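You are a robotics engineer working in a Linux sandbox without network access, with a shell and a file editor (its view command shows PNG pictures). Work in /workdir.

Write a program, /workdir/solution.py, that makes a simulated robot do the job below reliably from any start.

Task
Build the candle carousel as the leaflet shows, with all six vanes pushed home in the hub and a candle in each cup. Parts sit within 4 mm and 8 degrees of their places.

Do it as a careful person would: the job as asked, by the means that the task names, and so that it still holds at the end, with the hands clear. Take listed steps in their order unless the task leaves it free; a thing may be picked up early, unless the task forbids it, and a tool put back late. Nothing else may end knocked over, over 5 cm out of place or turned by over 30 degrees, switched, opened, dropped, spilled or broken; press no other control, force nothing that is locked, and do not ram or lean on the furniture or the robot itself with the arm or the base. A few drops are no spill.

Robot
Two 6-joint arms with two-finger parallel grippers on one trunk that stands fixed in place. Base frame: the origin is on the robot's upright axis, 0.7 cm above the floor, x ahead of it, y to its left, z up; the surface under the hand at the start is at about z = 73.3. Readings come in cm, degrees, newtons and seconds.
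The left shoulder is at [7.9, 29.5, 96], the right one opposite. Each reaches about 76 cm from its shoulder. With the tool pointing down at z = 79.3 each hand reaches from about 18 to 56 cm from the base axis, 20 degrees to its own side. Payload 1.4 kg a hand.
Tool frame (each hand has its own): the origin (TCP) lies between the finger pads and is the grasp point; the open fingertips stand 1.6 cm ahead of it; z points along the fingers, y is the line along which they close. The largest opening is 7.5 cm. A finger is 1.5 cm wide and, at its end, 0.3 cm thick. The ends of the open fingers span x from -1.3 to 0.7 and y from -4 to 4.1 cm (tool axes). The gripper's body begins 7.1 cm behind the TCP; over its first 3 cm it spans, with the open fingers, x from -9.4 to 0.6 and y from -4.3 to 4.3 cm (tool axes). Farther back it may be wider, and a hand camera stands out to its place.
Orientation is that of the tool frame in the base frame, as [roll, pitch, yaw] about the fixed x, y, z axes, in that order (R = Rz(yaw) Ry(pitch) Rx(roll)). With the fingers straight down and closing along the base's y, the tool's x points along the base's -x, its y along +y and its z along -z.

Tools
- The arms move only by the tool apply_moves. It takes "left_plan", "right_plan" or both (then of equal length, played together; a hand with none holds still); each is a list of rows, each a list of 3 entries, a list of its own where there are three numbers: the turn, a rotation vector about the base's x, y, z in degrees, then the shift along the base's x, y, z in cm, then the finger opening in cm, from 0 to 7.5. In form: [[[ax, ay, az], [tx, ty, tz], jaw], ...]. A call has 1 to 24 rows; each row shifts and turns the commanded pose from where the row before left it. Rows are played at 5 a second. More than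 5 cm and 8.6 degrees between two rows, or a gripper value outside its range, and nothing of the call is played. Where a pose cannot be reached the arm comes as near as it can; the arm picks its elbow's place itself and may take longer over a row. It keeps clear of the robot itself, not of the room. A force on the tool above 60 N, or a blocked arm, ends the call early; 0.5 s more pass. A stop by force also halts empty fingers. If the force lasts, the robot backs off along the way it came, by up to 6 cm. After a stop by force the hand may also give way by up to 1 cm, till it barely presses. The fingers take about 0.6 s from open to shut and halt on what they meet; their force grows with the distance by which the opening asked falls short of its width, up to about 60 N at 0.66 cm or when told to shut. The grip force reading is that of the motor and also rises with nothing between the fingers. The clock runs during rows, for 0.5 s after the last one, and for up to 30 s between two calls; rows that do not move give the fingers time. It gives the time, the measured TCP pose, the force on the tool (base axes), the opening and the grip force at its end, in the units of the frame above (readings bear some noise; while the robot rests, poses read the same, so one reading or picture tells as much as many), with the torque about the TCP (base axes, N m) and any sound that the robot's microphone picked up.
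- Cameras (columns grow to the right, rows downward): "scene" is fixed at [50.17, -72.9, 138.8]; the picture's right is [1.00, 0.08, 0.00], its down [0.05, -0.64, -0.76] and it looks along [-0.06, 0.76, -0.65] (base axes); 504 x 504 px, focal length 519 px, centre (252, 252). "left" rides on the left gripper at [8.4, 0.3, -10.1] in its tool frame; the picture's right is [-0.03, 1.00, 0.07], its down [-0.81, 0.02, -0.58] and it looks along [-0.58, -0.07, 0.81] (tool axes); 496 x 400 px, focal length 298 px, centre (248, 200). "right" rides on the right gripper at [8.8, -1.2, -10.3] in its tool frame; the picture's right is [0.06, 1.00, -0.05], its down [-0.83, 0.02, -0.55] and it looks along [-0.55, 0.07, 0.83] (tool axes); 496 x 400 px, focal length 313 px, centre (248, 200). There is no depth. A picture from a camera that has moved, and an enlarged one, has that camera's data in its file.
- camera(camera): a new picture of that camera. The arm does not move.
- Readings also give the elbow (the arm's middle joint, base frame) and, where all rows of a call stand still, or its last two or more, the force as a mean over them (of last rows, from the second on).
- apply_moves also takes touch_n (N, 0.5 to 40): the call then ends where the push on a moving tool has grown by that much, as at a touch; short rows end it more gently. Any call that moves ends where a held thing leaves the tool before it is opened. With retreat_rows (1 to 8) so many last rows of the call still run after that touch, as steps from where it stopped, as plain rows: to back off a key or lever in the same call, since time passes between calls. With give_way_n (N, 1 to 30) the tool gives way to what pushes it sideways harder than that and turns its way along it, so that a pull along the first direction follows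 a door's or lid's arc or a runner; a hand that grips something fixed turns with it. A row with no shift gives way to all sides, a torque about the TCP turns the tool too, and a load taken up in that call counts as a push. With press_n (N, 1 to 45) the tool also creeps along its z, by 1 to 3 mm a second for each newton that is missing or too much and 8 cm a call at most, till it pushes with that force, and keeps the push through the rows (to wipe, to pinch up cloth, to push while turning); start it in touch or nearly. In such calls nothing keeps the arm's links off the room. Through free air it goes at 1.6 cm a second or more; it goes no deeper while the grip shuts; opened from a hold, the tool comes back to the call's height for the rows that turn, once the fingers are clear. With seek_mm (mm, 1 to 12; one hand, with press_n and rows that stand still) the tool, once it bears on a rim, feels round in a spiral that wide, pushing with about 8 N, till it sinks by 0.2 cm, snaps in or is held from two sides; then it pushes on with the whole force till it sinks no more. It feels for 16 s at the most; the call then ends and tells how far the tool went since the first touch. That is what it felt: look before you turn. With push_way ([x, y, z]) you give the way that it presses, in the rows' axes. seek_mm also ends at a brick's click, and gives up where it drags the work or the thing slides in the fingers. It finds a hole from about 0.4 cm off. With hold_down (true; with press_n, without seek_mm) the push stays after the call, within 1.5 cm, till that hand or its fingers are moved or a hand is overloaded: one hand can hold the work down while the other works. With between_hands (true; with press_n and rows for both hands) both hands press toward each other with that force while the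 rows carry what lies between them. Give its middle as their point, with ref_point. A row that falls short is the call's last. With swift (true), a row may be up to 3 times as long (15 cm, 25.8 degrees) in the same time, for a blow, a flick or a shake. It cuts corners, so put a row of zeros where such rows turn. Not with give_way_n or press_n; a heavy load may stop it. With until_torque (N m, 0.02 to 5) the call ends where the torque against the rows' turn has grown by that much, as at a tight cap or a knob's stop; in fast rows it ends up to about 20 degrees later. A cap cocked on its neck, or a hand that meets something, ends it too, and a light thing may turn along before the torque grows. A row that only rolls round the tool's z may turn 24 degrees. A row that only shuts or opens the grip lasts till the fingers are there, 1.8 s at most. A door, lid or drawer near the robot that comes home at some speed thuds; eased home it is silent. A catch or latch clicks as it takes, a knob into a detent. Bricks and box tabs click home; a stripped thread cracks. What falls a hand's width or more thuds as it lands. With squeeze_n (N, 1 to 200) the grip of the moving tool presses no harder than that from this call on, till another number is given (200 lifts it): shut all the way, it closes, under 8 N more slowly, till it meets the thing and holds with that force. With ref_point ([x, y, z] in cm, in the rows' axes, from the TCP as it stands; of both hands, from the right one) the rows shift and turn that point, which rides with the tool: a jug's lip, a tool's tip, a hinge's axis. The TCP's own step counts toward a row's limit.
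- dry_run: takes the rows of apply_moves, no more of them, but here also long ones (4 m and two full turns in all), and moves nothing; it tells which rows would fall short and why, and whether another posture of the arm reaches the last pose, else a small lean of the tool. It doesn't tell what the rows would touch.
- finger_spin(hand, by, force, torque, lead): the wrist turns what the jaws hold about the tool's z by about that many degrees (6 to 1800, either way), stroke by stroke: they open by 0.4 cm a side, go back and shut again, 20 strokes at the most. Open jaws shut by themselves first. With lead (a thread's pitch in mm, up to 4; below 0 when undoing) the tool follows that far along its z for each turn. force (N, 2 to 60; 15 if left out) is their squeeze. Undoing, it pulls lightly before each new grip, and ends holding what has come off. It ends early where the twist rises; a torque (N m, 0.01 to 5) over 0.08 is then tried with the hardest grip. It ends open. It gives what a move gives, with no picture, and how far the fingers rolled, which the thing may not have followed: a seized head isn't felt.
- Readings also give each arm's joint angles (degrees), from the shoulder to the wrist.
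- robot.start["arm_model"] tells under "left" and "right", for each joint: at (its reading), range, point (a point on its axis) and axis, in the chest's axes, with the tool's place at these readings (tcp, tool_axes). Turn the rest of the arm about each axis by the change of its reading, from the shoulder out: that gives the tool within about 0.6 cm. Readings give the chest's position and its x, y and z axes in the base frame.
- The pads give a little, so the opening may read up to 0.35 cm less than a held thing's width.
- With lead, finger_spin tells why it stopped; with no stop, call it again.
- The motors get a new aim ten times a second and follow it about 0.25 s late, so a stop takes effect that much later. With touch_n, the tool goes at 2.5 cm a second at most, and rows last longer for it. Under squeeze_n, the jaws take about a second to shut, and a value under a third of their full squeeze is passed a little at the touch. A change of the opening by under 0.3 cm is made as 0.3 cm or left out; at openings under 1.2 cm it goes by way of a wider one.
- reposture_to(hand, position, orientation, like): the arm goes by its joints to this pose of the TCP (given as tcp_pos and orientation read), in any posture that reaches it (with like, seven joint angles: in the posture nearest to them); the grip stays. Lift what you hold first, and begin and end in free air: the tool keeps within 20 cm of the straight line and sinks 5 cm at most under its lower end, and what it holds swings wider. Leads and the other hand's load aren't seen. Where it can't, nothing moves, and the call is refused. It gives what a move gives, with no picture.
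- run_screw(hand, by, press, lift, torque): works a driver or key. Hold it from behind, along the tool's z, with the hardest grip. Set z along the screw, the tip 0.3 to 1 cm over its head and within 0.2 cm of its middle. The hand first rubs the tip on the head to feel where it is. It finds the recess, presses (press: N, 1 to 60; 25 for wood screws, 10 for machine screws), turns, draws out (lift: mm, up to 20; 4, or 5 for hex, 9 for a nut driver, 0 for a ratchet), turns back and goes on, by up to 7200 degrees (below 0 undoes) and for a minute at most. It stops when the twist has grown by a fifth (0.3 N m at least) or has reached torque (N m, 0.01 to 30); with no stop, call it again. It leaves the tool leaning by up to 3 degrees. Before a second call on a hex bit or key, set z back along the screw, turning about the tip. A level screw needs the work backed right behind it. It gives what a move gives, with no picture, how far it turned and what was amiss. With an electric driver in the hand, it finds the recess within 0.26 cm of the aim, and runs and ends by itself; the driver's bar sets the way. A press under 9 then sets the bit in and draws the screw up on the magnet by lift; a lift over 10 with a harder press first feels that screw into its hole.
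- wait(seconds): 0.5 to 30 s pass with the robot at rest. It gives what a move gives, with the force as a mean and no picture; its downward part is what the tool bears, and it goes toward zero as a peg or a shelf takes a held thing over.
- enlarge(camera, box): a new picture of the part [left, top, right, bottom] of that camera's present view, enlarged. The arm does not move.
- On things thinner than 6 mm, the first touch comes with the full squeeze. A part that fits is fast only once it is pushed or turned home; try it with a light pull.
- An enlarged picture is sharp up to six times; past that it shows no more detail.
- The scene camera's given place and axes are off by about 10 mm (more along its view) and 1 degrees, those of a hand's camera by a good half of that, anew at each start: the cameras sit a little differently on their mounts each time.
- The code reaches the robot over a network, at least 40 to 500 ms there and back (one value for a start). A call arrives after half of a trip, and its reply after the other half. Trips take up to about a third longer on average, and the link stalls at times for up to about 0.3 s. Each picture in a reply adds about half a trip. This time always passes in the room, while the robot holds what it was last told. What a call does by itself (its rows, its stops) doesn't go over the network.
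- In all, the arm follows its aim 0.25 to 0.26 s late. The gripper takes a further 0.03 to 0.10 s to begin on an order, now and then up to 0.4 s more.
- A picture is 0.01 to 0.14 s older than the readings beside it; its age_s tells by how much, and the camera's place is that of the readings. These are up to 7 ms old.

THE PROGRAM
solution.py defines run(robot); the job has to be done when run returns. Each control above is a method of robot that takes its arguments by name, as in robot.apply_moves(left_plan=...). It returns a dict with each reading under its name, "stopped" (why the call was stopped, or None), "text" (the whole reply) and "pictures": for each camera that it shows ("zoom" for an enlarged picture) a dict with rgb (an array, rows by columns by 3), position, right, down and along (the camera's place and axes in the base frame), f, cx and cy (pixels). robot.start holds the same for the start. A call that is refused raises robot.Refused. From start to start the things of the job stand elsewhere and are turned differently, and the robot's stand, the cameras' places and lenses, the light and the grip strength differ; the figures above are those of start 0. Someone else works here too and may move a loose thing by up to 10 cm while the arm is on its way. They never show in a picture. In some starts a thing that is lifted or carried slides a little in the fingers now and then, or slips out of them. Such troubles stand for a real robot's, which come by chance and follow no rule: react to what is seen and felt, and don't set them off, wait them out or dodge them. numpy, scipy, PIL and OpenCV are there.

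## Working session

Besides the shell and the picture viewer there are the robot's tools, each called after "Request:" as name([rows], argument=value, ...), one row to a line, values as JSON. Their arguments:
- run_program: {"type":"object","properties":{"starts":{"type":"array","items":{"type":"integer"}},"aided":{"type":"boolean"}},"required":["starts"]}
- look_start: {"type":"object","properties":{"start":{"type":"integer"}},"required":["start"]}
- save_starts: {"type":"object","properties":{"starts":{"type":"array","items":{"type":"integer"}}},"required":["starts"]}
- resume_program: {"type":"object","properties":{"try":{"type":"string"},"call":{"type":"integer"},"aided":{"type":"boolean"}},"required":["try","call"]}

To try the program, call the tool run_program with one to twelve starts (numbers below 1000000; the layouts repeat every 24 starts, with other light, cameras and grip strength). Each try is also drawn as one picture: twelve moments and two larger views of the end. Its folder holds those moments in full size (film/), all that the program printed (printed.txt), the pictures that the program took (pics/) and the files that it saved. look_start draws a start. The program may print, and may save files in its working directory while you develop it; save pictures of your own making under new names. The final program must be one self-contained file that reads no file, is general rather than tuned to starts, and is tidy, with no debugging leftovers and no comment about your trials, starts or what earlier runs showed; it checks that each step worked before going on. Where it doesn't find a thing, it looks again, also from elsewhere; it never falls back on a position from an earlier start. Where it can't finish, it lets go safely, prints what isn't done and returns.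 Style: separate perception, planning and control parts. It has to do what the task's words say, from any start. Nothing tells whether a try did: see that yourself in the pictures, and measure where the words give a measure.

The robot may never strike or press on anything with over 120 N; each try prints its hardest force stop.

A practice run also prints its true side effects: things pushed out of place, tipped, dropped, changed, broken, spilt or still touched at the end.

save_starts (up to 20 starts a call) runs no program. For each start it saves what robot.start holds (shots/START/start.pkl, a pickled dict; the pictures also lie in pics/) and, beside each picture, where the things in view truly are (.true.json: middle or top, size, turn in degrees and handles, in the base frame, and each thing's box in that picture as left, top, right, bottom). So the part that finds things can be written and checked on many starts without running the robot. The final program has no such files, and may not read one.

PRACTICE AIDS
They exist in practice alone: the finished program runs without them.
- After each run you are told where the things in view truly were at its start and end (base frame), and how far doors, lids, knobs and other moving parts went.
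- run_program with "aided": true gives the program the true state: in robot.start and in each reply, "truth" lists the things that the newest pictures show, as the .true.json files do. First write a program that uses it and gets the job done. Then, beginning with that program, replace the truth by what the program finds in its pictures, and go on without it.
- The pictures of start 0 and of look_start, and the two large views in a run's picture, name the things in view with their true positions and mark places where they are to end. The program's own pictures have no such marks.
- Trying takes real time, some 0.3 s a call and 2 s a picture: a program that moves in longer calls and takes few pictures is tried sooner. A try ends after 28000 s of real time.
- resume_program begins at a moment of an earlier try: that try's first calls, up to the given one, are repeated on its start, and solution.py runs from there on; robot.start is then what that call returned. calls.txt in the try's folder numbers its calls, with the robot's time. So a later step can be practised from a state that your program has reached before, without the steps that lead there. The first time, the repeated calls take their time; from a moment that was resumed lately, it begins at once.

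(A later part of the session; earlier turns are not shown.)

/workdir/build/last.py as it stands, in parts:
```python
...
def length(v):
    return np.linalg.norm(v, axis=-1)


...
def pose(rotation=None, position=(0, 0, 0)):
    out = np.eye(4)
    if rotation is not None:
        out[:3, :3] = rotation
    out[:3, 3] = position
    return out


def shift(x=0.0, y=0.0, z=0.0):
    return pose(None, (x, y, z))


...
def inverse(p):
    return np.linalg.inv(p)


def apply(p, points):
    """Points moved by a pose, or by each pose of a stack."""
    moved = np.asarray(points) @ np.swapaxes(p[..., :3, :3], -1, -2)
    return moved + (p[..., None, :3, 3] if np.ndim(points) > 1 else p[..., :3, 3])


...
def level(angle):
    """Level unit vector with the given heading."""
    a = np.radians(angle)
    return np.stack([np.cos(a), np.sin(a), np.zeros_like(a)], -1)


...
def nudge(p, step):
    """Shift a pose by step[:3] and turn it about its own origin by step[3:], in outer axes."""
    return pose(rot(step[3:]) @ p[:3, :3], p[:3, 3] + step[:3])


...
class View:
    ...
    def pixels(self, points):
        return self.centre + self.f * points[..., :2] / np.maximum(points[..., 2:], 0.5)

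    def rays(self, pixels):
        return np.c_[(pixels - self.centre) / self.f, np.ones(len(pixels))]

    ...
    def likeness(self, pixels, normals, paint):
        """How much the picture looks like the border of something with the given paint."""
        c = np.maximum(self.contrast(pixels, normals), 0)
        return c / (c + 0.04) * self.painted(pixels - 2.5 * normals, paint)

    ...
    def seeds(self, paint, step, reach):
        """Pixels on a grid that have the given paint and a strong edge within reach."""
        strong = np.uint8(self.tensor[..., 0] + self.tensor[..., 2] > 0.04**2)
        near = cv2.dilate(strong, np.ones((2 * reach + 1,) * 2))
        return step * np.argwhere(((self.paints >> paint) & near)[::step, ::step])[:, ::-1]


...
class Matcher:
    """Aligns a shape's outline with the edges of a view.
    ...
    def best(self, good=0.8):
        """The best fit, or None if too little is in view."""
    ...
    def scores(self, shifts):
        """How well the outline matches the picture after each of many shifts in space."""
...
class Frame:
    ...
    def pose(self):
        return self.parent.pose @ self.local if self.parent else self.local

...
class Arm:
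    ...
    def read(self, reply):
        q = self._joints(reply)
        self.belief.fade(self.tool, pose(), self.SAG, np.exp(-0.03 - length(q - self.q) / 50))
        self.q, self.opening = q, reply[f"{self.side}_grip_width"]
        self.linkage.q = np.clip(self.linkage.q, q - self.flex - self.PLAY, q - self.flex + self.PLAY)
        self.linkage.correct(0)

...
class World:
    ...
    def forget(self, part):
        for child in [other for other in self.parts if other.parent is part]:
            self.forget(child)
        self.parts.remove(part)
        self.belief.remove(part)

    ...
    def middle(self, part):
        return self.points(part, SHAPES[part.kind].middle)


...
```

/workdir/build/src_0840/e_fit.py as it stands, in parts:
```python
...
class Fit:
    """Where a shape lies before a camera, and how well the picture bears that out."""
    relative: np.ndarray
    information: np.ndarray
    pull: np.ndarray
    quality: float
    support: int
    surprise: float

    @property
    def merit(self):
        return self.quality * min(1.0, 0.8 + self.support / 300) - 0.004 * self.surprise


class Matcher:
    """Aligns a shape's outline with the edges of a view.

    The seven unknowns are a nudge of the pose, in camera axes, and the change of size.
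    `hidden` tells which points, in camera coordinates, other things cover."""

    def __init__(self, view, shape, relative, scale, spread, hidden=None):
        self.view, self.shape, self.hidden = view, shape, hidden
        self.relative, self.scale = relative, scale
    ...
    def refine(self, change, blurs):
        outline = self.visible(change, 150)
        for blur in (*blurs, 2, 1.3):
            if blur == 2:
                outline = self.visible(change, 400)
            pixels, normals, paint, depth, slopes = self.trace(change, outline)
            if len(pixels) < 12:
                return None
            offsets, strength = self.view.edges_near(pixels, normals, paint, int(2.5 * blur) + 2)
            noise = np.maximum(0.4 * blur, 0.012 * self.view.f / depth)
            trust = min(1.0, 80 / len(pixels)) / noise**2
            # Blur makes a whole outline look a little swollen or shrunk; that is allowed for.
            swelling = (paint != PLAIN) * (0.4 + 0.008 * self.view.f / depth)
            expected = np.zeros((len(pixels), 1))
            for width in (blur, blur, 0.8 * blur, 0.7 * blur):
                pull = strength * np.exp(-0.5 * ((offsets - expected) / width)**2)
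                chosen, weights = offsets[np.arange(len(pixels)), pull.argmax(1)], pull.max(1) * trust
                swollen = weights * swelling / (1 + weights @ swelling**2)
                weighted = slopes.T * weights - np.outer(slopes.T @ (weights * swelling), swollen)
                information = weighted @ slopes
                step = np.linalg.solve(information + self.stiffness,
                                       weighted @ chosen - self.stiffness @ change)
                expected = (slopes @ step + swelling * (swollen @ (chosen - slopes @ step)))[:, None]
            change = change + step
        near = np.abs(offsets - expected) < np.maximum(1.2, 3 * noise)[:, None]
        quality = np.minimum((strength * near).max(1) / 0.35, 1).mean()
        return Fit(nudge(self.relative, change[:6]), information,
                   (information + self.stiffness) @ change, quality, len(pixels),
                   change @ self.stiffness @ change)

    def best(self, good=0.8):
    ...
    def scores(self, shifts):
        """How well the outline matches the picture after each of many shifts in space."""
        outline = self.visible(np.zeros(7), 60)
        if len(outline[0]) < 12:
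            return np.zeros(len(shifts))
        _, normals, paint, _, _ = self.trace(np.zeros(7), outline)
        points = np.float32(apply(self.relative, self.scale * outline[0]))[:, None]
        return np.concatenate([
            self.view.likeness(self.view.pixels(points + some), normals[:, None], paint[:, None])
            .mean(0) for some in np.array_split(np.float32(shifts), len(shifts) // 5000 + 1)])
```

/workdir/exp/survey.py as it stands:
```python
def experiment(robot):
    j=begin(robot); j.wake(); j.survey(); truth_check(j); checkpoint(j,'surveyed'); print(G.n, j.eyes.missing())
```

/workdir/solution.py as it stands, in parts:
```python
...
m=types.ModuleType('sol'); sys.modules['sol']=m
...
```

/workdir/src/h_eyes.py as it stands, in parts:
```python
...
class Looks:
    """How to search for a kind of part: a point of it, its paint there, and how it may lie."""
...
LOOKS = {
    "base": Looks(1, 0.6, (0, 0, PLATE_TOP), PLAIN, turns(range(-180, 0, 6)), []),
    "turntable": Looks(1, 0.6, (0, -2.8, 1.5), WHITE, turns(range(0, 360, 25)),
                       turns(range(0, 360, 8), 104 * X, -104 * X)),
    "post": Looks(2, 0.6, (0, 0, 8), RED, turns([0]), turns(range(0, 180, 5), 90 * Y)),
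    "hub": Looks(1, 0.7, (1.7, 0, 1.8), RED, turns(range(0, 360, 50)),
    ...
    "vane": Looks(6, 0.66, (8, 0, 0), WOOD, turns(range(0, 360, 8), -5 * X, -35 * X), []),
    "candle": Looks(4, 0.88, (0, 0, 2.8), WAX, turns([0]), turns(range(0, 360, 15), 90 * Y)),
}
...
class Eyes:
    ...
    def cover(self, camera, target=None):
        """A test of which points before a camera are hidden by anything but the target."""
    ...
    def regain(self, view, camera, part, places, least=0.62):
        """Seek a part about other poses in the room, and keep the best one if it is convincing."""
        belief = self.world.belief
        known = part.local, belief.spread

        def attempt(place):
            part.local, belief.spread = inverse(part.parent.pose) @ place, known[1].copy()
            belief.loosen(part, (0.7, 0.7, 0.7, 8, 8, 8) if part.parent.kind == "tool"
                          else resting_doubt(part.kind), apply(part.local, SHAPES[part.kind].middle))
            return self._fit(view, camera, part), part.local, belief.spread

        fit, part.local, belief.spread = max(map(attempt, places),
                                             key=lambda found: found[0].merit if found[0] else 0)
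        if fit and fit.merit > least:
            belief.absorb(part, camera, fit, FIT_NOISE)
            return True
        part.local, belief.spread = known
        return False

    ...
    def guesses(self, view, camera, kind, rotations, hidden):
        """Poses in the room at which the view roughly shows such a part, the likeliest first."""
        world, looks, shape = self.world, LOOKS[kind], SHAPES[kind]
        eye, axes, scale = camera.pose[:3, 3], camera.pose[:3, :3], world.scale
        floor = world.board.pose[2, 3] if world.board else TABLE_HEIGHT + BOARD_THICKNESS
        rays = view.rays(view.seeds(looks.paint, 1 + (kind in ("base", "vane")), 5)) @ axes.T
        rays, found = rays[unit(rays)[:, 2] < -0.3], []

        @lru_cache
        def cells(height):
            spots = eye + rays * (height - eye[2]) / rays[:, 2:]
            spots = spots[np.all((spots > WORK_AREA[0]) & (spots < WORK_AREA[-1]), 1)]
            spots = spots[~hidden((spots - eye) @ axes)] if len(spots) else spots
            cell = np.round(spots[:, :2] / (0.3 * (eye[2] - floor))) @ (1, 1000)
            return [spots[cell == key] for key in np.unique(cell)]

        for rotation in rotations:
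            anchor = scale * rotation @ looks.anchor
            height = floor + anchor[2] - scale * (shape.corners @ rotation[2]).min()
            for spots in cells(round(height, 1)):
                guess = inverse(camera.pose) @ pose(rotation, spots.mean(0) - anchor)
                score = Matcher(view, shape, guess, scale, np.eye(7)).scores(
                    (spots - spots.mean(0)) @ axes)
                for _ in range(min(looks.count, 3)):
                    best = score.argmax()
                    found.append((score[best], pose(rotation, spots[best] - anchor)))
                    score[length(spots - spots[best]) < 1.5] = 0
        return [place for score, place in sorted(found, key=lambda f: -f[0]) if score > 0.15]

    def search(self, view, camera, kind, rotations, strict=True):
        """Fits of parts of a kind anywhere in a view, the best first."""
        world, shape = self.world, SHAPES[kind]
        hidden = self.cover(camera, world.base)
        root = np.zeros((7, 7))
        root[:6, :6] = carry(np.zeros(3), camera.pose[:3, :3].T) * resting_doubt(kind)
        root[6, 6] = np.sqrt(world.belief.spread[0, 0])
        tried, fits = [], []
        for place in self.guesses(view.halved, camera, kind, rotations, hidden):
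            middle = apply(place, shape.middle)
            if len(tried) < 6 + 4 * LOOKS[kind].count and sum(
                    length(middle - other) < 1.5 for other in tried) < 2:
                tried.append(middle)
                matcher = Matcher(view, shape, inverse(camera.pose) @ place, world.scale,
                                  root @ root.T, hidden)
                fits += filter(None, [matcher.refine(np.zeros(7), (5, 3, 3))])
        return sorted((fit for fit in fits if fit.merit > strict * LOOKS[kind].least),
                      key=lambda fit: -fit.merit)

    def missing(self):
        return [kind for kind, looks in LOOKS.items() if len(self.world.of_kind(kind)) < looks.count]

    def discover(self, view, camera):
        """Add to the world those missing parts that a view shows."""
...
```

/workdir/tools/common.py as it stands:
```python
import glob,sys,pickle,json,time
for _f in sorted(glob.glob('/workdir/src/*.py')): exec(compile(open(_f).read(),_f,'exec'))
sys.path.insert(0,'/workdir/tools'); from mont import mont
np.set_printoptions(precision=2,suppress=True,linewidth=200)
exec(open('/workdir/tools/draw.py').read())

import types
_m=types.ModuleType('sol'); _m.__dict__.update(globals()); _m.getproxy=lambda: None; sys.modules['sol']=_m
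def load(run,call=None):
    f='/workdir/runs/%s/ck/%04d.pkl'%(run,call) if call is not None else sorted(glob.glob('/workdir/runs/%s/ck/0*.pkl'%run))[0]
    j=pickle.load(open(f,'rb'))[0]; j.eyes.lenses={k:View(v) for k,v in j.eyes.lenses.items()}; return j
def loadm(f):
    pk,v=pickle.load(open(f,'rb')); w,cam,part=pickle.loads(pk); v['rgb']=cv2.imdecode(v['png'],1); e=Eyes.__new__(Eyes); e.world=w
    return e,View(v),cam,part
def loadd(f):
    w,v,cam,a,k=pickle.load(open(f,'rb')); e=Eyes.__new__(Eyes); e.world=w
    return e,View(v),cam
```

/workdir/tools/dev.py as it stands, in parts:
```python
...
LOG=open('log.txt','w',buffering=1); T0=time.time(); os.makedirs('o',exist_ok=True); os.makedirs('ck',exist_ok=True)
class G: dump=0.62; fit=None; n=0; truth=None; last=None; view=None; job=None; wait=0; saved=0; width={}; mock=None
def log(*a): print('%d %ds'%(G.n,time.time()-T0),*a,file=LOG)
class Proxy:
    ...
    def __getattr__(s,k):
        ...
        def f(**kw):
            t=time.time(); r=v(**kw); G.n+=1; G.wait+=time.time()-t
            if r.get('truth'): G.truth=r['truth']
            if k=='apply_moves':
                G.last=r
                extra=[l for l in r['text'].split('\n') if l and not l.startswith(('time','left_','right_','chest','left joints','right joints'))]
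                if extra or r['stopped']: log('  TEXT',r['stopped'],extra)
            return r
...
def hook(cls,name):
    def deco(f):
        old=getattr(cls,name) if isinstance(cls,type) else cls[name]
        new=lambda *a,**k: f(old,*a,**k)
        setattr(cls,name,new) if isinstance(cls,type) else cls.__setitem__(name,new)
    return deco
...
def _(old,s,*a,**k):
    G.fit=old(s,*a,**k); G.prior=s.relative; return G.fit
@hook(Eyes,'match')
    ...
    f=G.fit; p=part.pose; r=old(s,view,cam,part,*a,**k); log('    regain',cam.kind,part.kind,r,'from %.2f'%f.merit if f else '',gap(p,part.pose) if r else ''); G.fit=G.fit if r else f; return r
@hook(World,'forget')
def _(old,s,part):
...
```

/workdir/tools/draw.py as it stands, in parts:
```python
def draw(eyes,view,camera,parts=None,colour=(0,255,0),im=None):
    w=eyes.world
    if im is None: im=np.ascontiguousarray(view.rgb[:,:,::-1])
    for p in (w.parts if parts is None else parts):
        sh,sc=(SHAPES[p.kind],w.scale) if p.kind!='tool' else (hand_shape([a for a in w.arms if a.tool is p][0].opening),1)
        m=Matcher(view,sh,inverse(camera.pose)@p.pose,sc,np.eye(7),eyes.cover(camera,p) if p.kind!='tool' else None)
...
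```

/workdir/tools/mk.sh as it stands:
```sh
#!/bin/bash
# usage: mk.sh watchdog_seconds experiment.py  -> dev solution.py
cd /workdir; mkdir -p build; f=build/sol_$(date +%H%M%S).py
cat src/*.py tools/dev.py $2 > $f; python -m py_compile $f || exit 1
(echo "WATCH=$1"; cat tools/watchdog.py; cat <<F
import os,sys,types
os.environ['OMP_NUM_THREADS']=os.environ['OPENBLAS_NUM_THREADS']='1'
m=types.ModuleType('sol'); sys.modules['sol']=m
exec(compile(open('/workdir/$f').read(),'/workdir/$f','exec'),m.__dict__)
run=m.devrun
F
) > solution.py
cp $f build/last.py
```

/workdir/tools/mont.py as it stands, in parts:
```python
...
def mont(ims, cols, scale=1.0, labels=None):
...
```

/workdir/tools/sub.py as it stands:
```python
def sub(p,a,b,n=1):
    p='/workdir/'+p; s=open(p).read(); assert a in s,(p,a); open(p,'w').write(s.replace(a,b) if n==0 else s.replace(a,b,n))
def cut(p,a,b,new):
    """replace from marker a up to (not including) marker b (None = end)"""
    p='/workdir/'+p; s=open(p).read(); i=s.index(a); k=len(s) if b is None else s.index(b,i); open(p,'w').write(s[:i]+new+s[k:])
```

```bash
cd /workdir; cat > /tmp/a.py <<'E'
exec(open('/workdir/tools/common.py').read())
ims=[]
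for s,c in ((5,(29.5,42,77.7)),(10,(48.3,36.2,77.7)),(11,(33,41.1,77.2)),(0,(29.1,46.3,75.8)),(4,(24.1,40.1,76.1))):
    e,v,cam=loadd('/workdir/runs/027_start%d/ck/disc0016.pkl'%s); e.vet=lambda c,p: (p.pose[2,2]<.5 and p.kind!='vane') and e.world.forget(p); e.discover(v,cam)
    c=np.array(c); p=apply(inverse(cam.pose),[c]); u=v.pixels(p)[0].astype(int)
    hid=e.cover(cam,e.world.base)
    g=e.guesses(v.halved,cam,'candle',LOOKS['candle'].usual,hid); d=[length(v.pixels(apply(inverse(cam.pose)@x,[(0,0,2.6)]))[0]-u) for x in g]
    fits=e.search(v,cam,'candle',LOOKS['candle'].usual,False)
    print(s,cam.pose[:3,3],'hidden',hid(p),'guesses',len(g),'rank',np.argmin(d),min(d),[('%.2f'%f.merit,f.support,int(length(v.pixels(apply(f.relative,[(0,0,2.6)]))[0]-u))) for f in fits[:4]])
    im=v.rgb[:,:,::-1].copy(); yy,xx=np.mgrid[0:1008:6,0:1008:6]; px=np.c_[xx.ravel(),yy.ravel()]; h=hid(v.rays(px)*p[0,2]); im[px[h,1],px[h,0]]=(0,0,255)
    x,y=np.clip(u-110,0,1008-220); ims.append(im[y:y+220,x:x+220])
cv2.imwrite('/workdir/v/a.png',mont(ims,5,1.4))
E
timeout 500 python /tmp/a.py
```

```text
5 [ 16.23 -18.3  183.22] hidden [False] guesses 29 rank 7 100.70234703982516 [('0.98', 98, 261), ('0.96', 60, 212), ('0.86', 92, 649), ('0.83', 85, 459)]
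10 [  5.65  21.7  213.19] hidden [False] guesses 33 rank 6 21.09215231567024 [('1.00', 98, 66), ('0.99', 97, 137), ('0.99', 98, 16), ('0.97', 88, 598)]
11 [ 21.11 -28.59 177.55] hidden [False] guesses 26 rank 7 75.40936885618666 [('0.99', 98, 318), ('0.99', 98, 68), ('0.89', 89, 578), ('0.87', 98, 577)]
0 [ 50.2  -73.08 139.25] hidden [False] guesses 49 rank 34 10.33799887068737 [('0.98', 101, 157), ('0.97', 101, 12), ('0.95', 101, 112), ('0.92', 101, 131)]
4 [ 12.84  39.07 175.2 ] hidden [ True] guesses 32 rank 13 129.3037600372468 [('0.99', 98, 327), ('0.96', 97, 313), ('0.85', 78, 599), ('0.82', 98, 509)]
```

View /workdir/v/a.png

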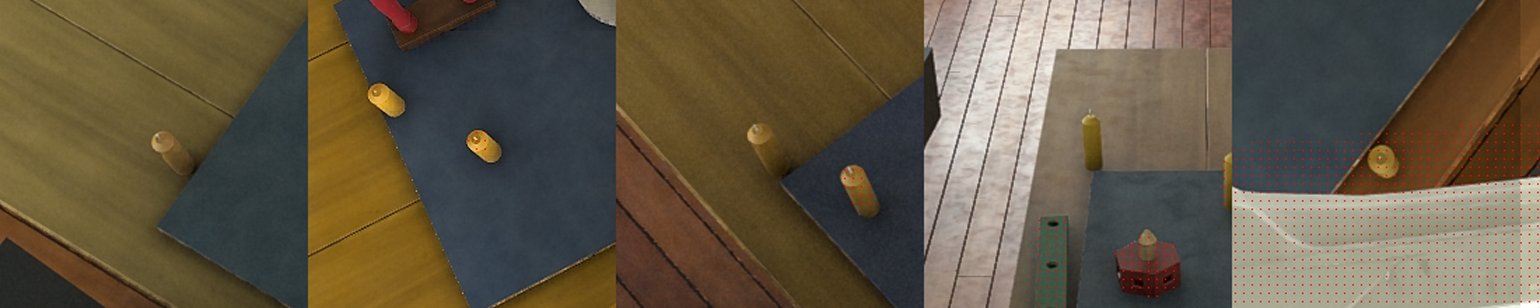

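```bash
cd /workdir; cat > /tmp/a.py <<'E'
exec(open('/workdir/tools/common.py').read())
for s,c in ((5,(29.5,42,77.7)),(11,(33,41.1,77.2))):
    e,v,cam=loadd('/workdir/runs/027_start%d/ck/disc0016.pkl'%s)
    c=np.array(c); m=Matcher(v,SHAPES['candle'],inverse(cam.pose)@shift(*c-2.6*Z),1.0,np.diag([2,2,2,1,1,1,.02])**2); f=m.best()
    u=v.pixels(apply(f.relative,[(0,0,2.8)]))[0]; print(s,f.quality,f.surprise,u, v.pixels(apply(inverse(cam.pose),[c])))
    h=v.halved; sd=h.seeds(WAX,1,5); print('seed dist',length(sd-u/2).min(), 'rgb',v.rgb[int(u[1]),int(u[0])],cv2.cvtColor(np.float32(v.rgb[int(u[1]),int(u[0])][None,None]),cv2.COLOR_RGB2HSV), 'score',Matcher(h,SHAPES['candle'],f.relative,1.0,np.eye(7)).scores(np.zeros((1,3))))
    x,y=(u/2).astype(int); print(np.sqrt((h.tensor[...,0]+h.tensor[...,2])[y-5:y+6,x-5:x+6].max()))
E
timeout 500 python /tmp/a.py
```

```text
5 0.89396685 2.2704219257985114 [145.14 313.91] [[123.62 317.45]]
seed dist 0.4342959778942828 rgb [109  81  37] [[[ 36.67   0.66 109.  ]]] score [0.44]
0.20075586
11 0.8715006 5.640325172341477 [166.72 273.46] [[159.02 285.54]]
seed dist 0.4525811163620215 rgb [96 70 24] [[[38.33  0.75 96.  ]]] score [0.52]
0.2670663
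```

```bash
cd /workdir; ls runs/027_start5 runs/027_start5/pics | head -20; grep -rl "centre" runs/027_start5 --include=*.json --include=*.txt | head -3
```

```text
runs/027_start5:
calls.txt
ck
film
film.png
log.txt
o
pics
printed.txt
solution.py

runs/027_start5/pics:
000_left.json
000_left.png
000_right.json
000_right.png
000_scene.json
000_scene.png
002_zoom.json
002_zoom.png
```

```bash
cd /workdir; python - <<'E'
exec(open('tools/sub.py').read())
sub('src/e_fit.py','''class Matcher:''','''def all_round(scores, normals):
    """A mean of scores along an outline that is high only if it is so on every side."""
    weights = np.maximum(level(np.arange(0, 360, 60))[:, :2] @ normals.T, 0)**4 + 0.01
    return np.prod(weights @ scores / weights.sum(1, keepdims=True), 0)**(1 / 6)


class Matcher:''')
sub('src/e_fit.py','''        return np.concatenate([
            self.view.likeness(self.view.pixels(points + some), normals[:, None], paint[:, None])
            .mean(0) for some in np.array_split(np.float32(shifts), len(shifts) // 5000 + 1)])
''','''        return np.concatenate([
            all_round(self.view.likeness(self.view.pixels(points + some), normals[:, None],
                                         paint[:, None]), normals)
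            for some in np.array_split(np.float32(shifts), len(shifts) // 5000 + 1)])
''')
sub('src/h_eyes.py','for _ in range(min(looks.count, 3)):','for _ in range(min(looks.count, 3) if len(rotations) > 1 else 8):')
E
cat > /tmp/a.py <<'E'
exec(open('/workdir/tools/common.py').read())
src=open('/workdir/src/e_fit.py').read().replace("        return Fit(nudge(","        G.append((np.minimum((strength * near).max(1) / 0.35, 1),(strength * near).max(1),normals))\n        return Fit(nudge(")
G=[]; exec(src)
TR={0:[(48.1,38.1),(42.7,38.6),(29.1,46.3),(44.8,35.7)],4:[(50.6,54.3),(55.9,48.2),(24.1,40.1),(42.3,40.5)],5:[(29.5,42),(52.3,38.3),(27.3,15.8),(53.9,28.1)],10:[(48.3,36.2),(61,26.8),(40.1,26.3),(56.3,41.3)],11:[(65.2,17.7),(33,41.1),(36,33.1),(62.2,24.5)]}
LOOKS['candle'].least=0.78
for s in (0,4,5,10,11):
  for f in sorted(glob.glob('/workdir/runs/027_start%d/ck/disc*.pkl'%s)):
    e,v,cam=loadd(f); out=[]
    def vet(c,p):
        if p.kind!='candle': return
        m=e.world.middle(p); d=length(np.array(TR[s])-m[:2]).min(); a,b,n=G[-1]
        out.append('%s%s q%.2f r%.2f s%.2f'%('L'*bool(p.pose[2,2]<.5),'BAD'*bool(d>2.5),a.mean(),all_round(a[:,None],n)[0],all_round(b[:,None],n)[0]))
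        if d>2.5: e.world.forget(p)
    e.vet=vet; t=time.time(); e.discover(v,cam); print(s,f[-8:-4],cam.kind,'%.1fs'%(time.time()-t),e.missing(),len(out),out[:6])
E
timeout 500 python /tmp/a.py
```

```text
0 0016 scene 15.9s ['candle'] 15 ['BAD q0.98 r0.97 s0.77', 'BAD q0.98 r0.97 s0.77', 'BAD q0.98 r0.97 s0.77', 'BAD q0.98 r0.97 s0.77', 'BAD q1.00 r1.00 s0.82', ' q1.00 r1.00 s0.82']
0 0056 left 0.1s ['post'] 0 []
0 0061 right 0.7s [] 0 []
0 0064 right 0.9s ['post'] 0 []
0 0069 left 0.2s [] 0 []
4 0016 scene 14.7s ['candle'] 17 [' q1.00 r1.00 s0.87', ' q1.00 r1.00 s0.78', ' q0.99 r0.98 s0.79', 'BAD q0.82 r0.61 s0.44', 'BAD q0.84 r0.66 s0.47', 'BAD q0.91 r0.75 s0.56']
4 0056 right 2.0s ['candle'] 0 []
4 0058 right 1.7s ['candle'] 0 []
4 0060 right 0.3s [] 1 [' q0.92 r0.93 s0.68']
4 0066 left 1.3s ['candle'] 0 []
4 0068 left 1.5s ['candle'] 1 ['LBAD q0.81 r0.65 s0.47']
4 0073 right 1.4s ['candle'] 4 ['LBAD q0.90 r0.91 s0.69', 'LBAD q0.89 r0.90 s0.68', 'LBAD q0.91 r0.90 s0.69', 'LBAD q0.89 r0.87 s0.68']
4 0075 right 2.1s ['candle'] 9 ['LBAD q0.88 r0.88 s0.68', 'LBAD q0.92 r0.90 s0.67', 'LBAD q0.98 r0.98 s0.74', 'LBAD q0.91 r0.90 s0.69', 'LBAD q0.92 r0.89 s0.66', 'LBAD q0.98 r0.98 s0.74']
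4 0080 left 1.2s ['candle'] 0 []
4 0082 left 1.2s ['candle'] 3 ['BAD q0.52 r0.31 s0.20', 'LBAD q0.94 r0.87 s0.50', 'LBAD q0.92 r0.86 s0.50']
4 0086 right 1.2s ['candle'] 1 ['LBAD q0.79 r0.52 s0.40']
4 0088 right 1.8s ['candle'] 2 ['BAD q0.93 r0.81 s0.48', 'BAD q0.83 r0.70 s0.37']
4 0093 scene 4.4s ['candle'] 17 ['BAD q0.93 r0.93 s0.73', 'BAD q0.83 r0.64 s0.45', 'BAD q0.90 r0.71 s0.53', 'BAD q0.91 r0.75 s0.56', 'BAD q0.83 r0.65 s0.46', 'BAD q0.89 r0.90 s0.67']
5 0016 scene 11.0s [] 5 [' q1.00 r1.00 s0.84', ' q0.99 r0.99 s0.80', ' q0.97 r0.95 s0.65', 'BAD q0.84 r0.70 s0.46', ' q0.85 r0.84 s0.52']
5 0055 left 1.8s ['candle'] 7 ['LBAD q0.89 r0.83 s0.62', 'LBAD q0.97 r0.97 s0.77', 'LBAD q0.97 r0.96 s0.75', 'LBAD q0.97 r0.94 s0.76', 'LBAD q0.83 r0.77 s0.58', 'LBAD q0.97 r0.94 s0.76']
5 0057 left 1.5s ['candle'] 1 ['LBAD q0.82 r0.65 s0.39']
5 0059 left 1.9s ['candle'] 4 ['LBAD q0.98 r0.99 s0.71', 'LBAD q0.87 r0.82 s0.59', 'LBAD q0.82 r0.64 s0.50', 'LBAD q0.83 r0.65 s0.52']
5 0065 right 1.7s ['candle'] 3 ['LBAD q0.90 r0.72 s0.55', 'LBAD q0.87 r0.68 s0.52', 'LBAD q0.97 r0.98 s0.73']
5 0068 right 2.6s ['candle'] 20 ['BAD q0.89 r0.91 s0.62', 'BAD q0.82 r0.81 s0.53', 'BAD q0.83 r0.82 s0.57', 'BAD q0.83 r0.83 s0.57', 'BAD q0.91 r0.83 s0.50', 'LBAD q0.98 r0.98 s0.71']
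10 0016 scene 9.0s [] 4 [' q1.00 r1.00 s0.89', ' q1.00 r1.00 s0.89', ' q1.00 r1.00 s0.89', ' q1.00 r1.00 s0.87']
10 0055 left 1.7s ['candle'] 6 ['LBAD q0.95 r0.95 s0.77', 'LBAD q0.83 r0.66 s0.54', 'LBAD q0.90 r0.91 s0.74', 'LBAD q0.83 r0.62 s0.51', 'LBAD q0.83 r0.65 s0.52', 'LBAD q0.76 r0.74 s0.55']
10 0057 left 1.5s ['candle'] 2 ['LBAD q0.82 r0.69 s0.53', 'LBAD q0.79 r0.79 s0.52']
10 0059 left 2.2s ['candle'] 9 ['LBAD q0.93 r0.89 s0.67', 'LBAD q0.93 r0.88 s0.67', 'LBAD q0.93 r0.88 s0.67', 'LBAD q0.95 r0.81 s0.69', 'LBAD q0.93 r0.88 s0.67', 'LBAD q0.94 r0.78 s0.66']
11 0016 scene 16.4s [] 8 [' q1.00 r1.00 s0.82', ' q0.99 r0.99 s0.84', ' q0.90 r0.89 s0.57', 'BAD q0.86 r0.74 s0.54', 'BAD q0.93 r0.94 s0.76', 'BAD q0.84 r0.66 s0.48']
11 0056 left 1.8s ['candle'] 6 ['BAD q0.79 r0.72 s0.47', 'BAD q0.81 r0.73 s0.49', 'LBAD q0.93 r0.85 s0.56', 'LBAD q0.93 r0.86 s0.54', 'LBAD q0.84 r0.85 s0.55', 'LBAD q0.78 r0.70 s0.49']
```

```bash
cd /workdir; python - <<'E'
exec(open('tools/sub.py').read())
sub('src/e_fit.py','''    quality: float
''','''    quality: float
    wholeness: float
''')
sub('src/e_fit.py','''- 0.004 * self.surprise

''','''- 0.004 * self.surprise

    @property
    def credit(self):
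        """A stricter merit, for fits that come out of a wide search."""
        return min(self.merit, self.wholeness)

''')
sub('src/e_fit.py','''        quality = np.minimum((strength * near).max(1) / 0.35, 1).mean()
        return Fit(nudge(self.relative, change[:6]), information,
                   (information + self.stiffness) @ change, quality, len(pixels),
                   change @ self.stiffness @ change)
''','''        found = np.minimum((strength * near).max(1) / 0.35, 1)
        return Fit(nudge(self.relative, change[:6]), information,
                   (information + self.stiffness) @ change, found.mean(), all_round(found, normals),
                   len(pixels), change @ self.stiffness @ change)
''')
sub('src/h_eyes.py','''key=lambda found: found[0].merit if found[0] else 0)
        if fit and fit.merit > least:''','''key=lambda found: found[0].credit if found[0] else 0)
        if fit and fit.credit > least:''')
sub('src/h_eyes.py','''        return sorted((fit for fit in fits if fit.merit > strict * LOOKS[kind].least),
                      key=lambda fit: -fit.merit)
''','''        fits = sorted((fit for fit in fits if fit.credit > strict * LOOKS[kind].least),
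                      key=lambda fit: -fit.credit)
        middles = np.array([apply(fit.relative, shape.middle) for fit in fits])
        return [fit for i, fit in enumerate(fits) if np.all(length(middles[:i] - middles[i]) > 1)]
''')
sub('src/h_eyes.py','Looks(4, 0.88,','Looks(4, 0.8,')
sub('src/h_eyes.py','if score > 0.15]','if score > 0.1]')
sub('tools/dev.py',"            if r.get('truth'): G.truth=r['truth']","""            if r.get('truth'):
                G.truth=[t for t in G.truth or [] if not any(u['name']==t['name'] and length(np.subtract(u['centre'],t['centre']))<1 for u in r['truth'])]+r['truth']""")
sub('tools/dev.py',"@hook(World,'forget')","""@hook(Eyes,'vet')
def _(old,s,cam,part):
    G.fit=None; r=old(s,cam,part); log('    vet',cam.kind,part.kind,part in s.world.parts,'lying'*bool(abs(part.pose[2,2])<.5),G.credits[-2:]); return r
@hook(World,'forget')""")
sub('tools/dev.py',"G.prior=s.relative; return G.fit","G.prior=s.relative; G.credits=G.credits[-9:]+[round(float(G.fit.credit),2) if G.fit else 0]; return G.fit")
sub('tools/dev.py',"class G: dump","class G: credits=[]; dump")
E
tools/mk.sh 1500 exp/survey.py
```

```text
(no output)
```

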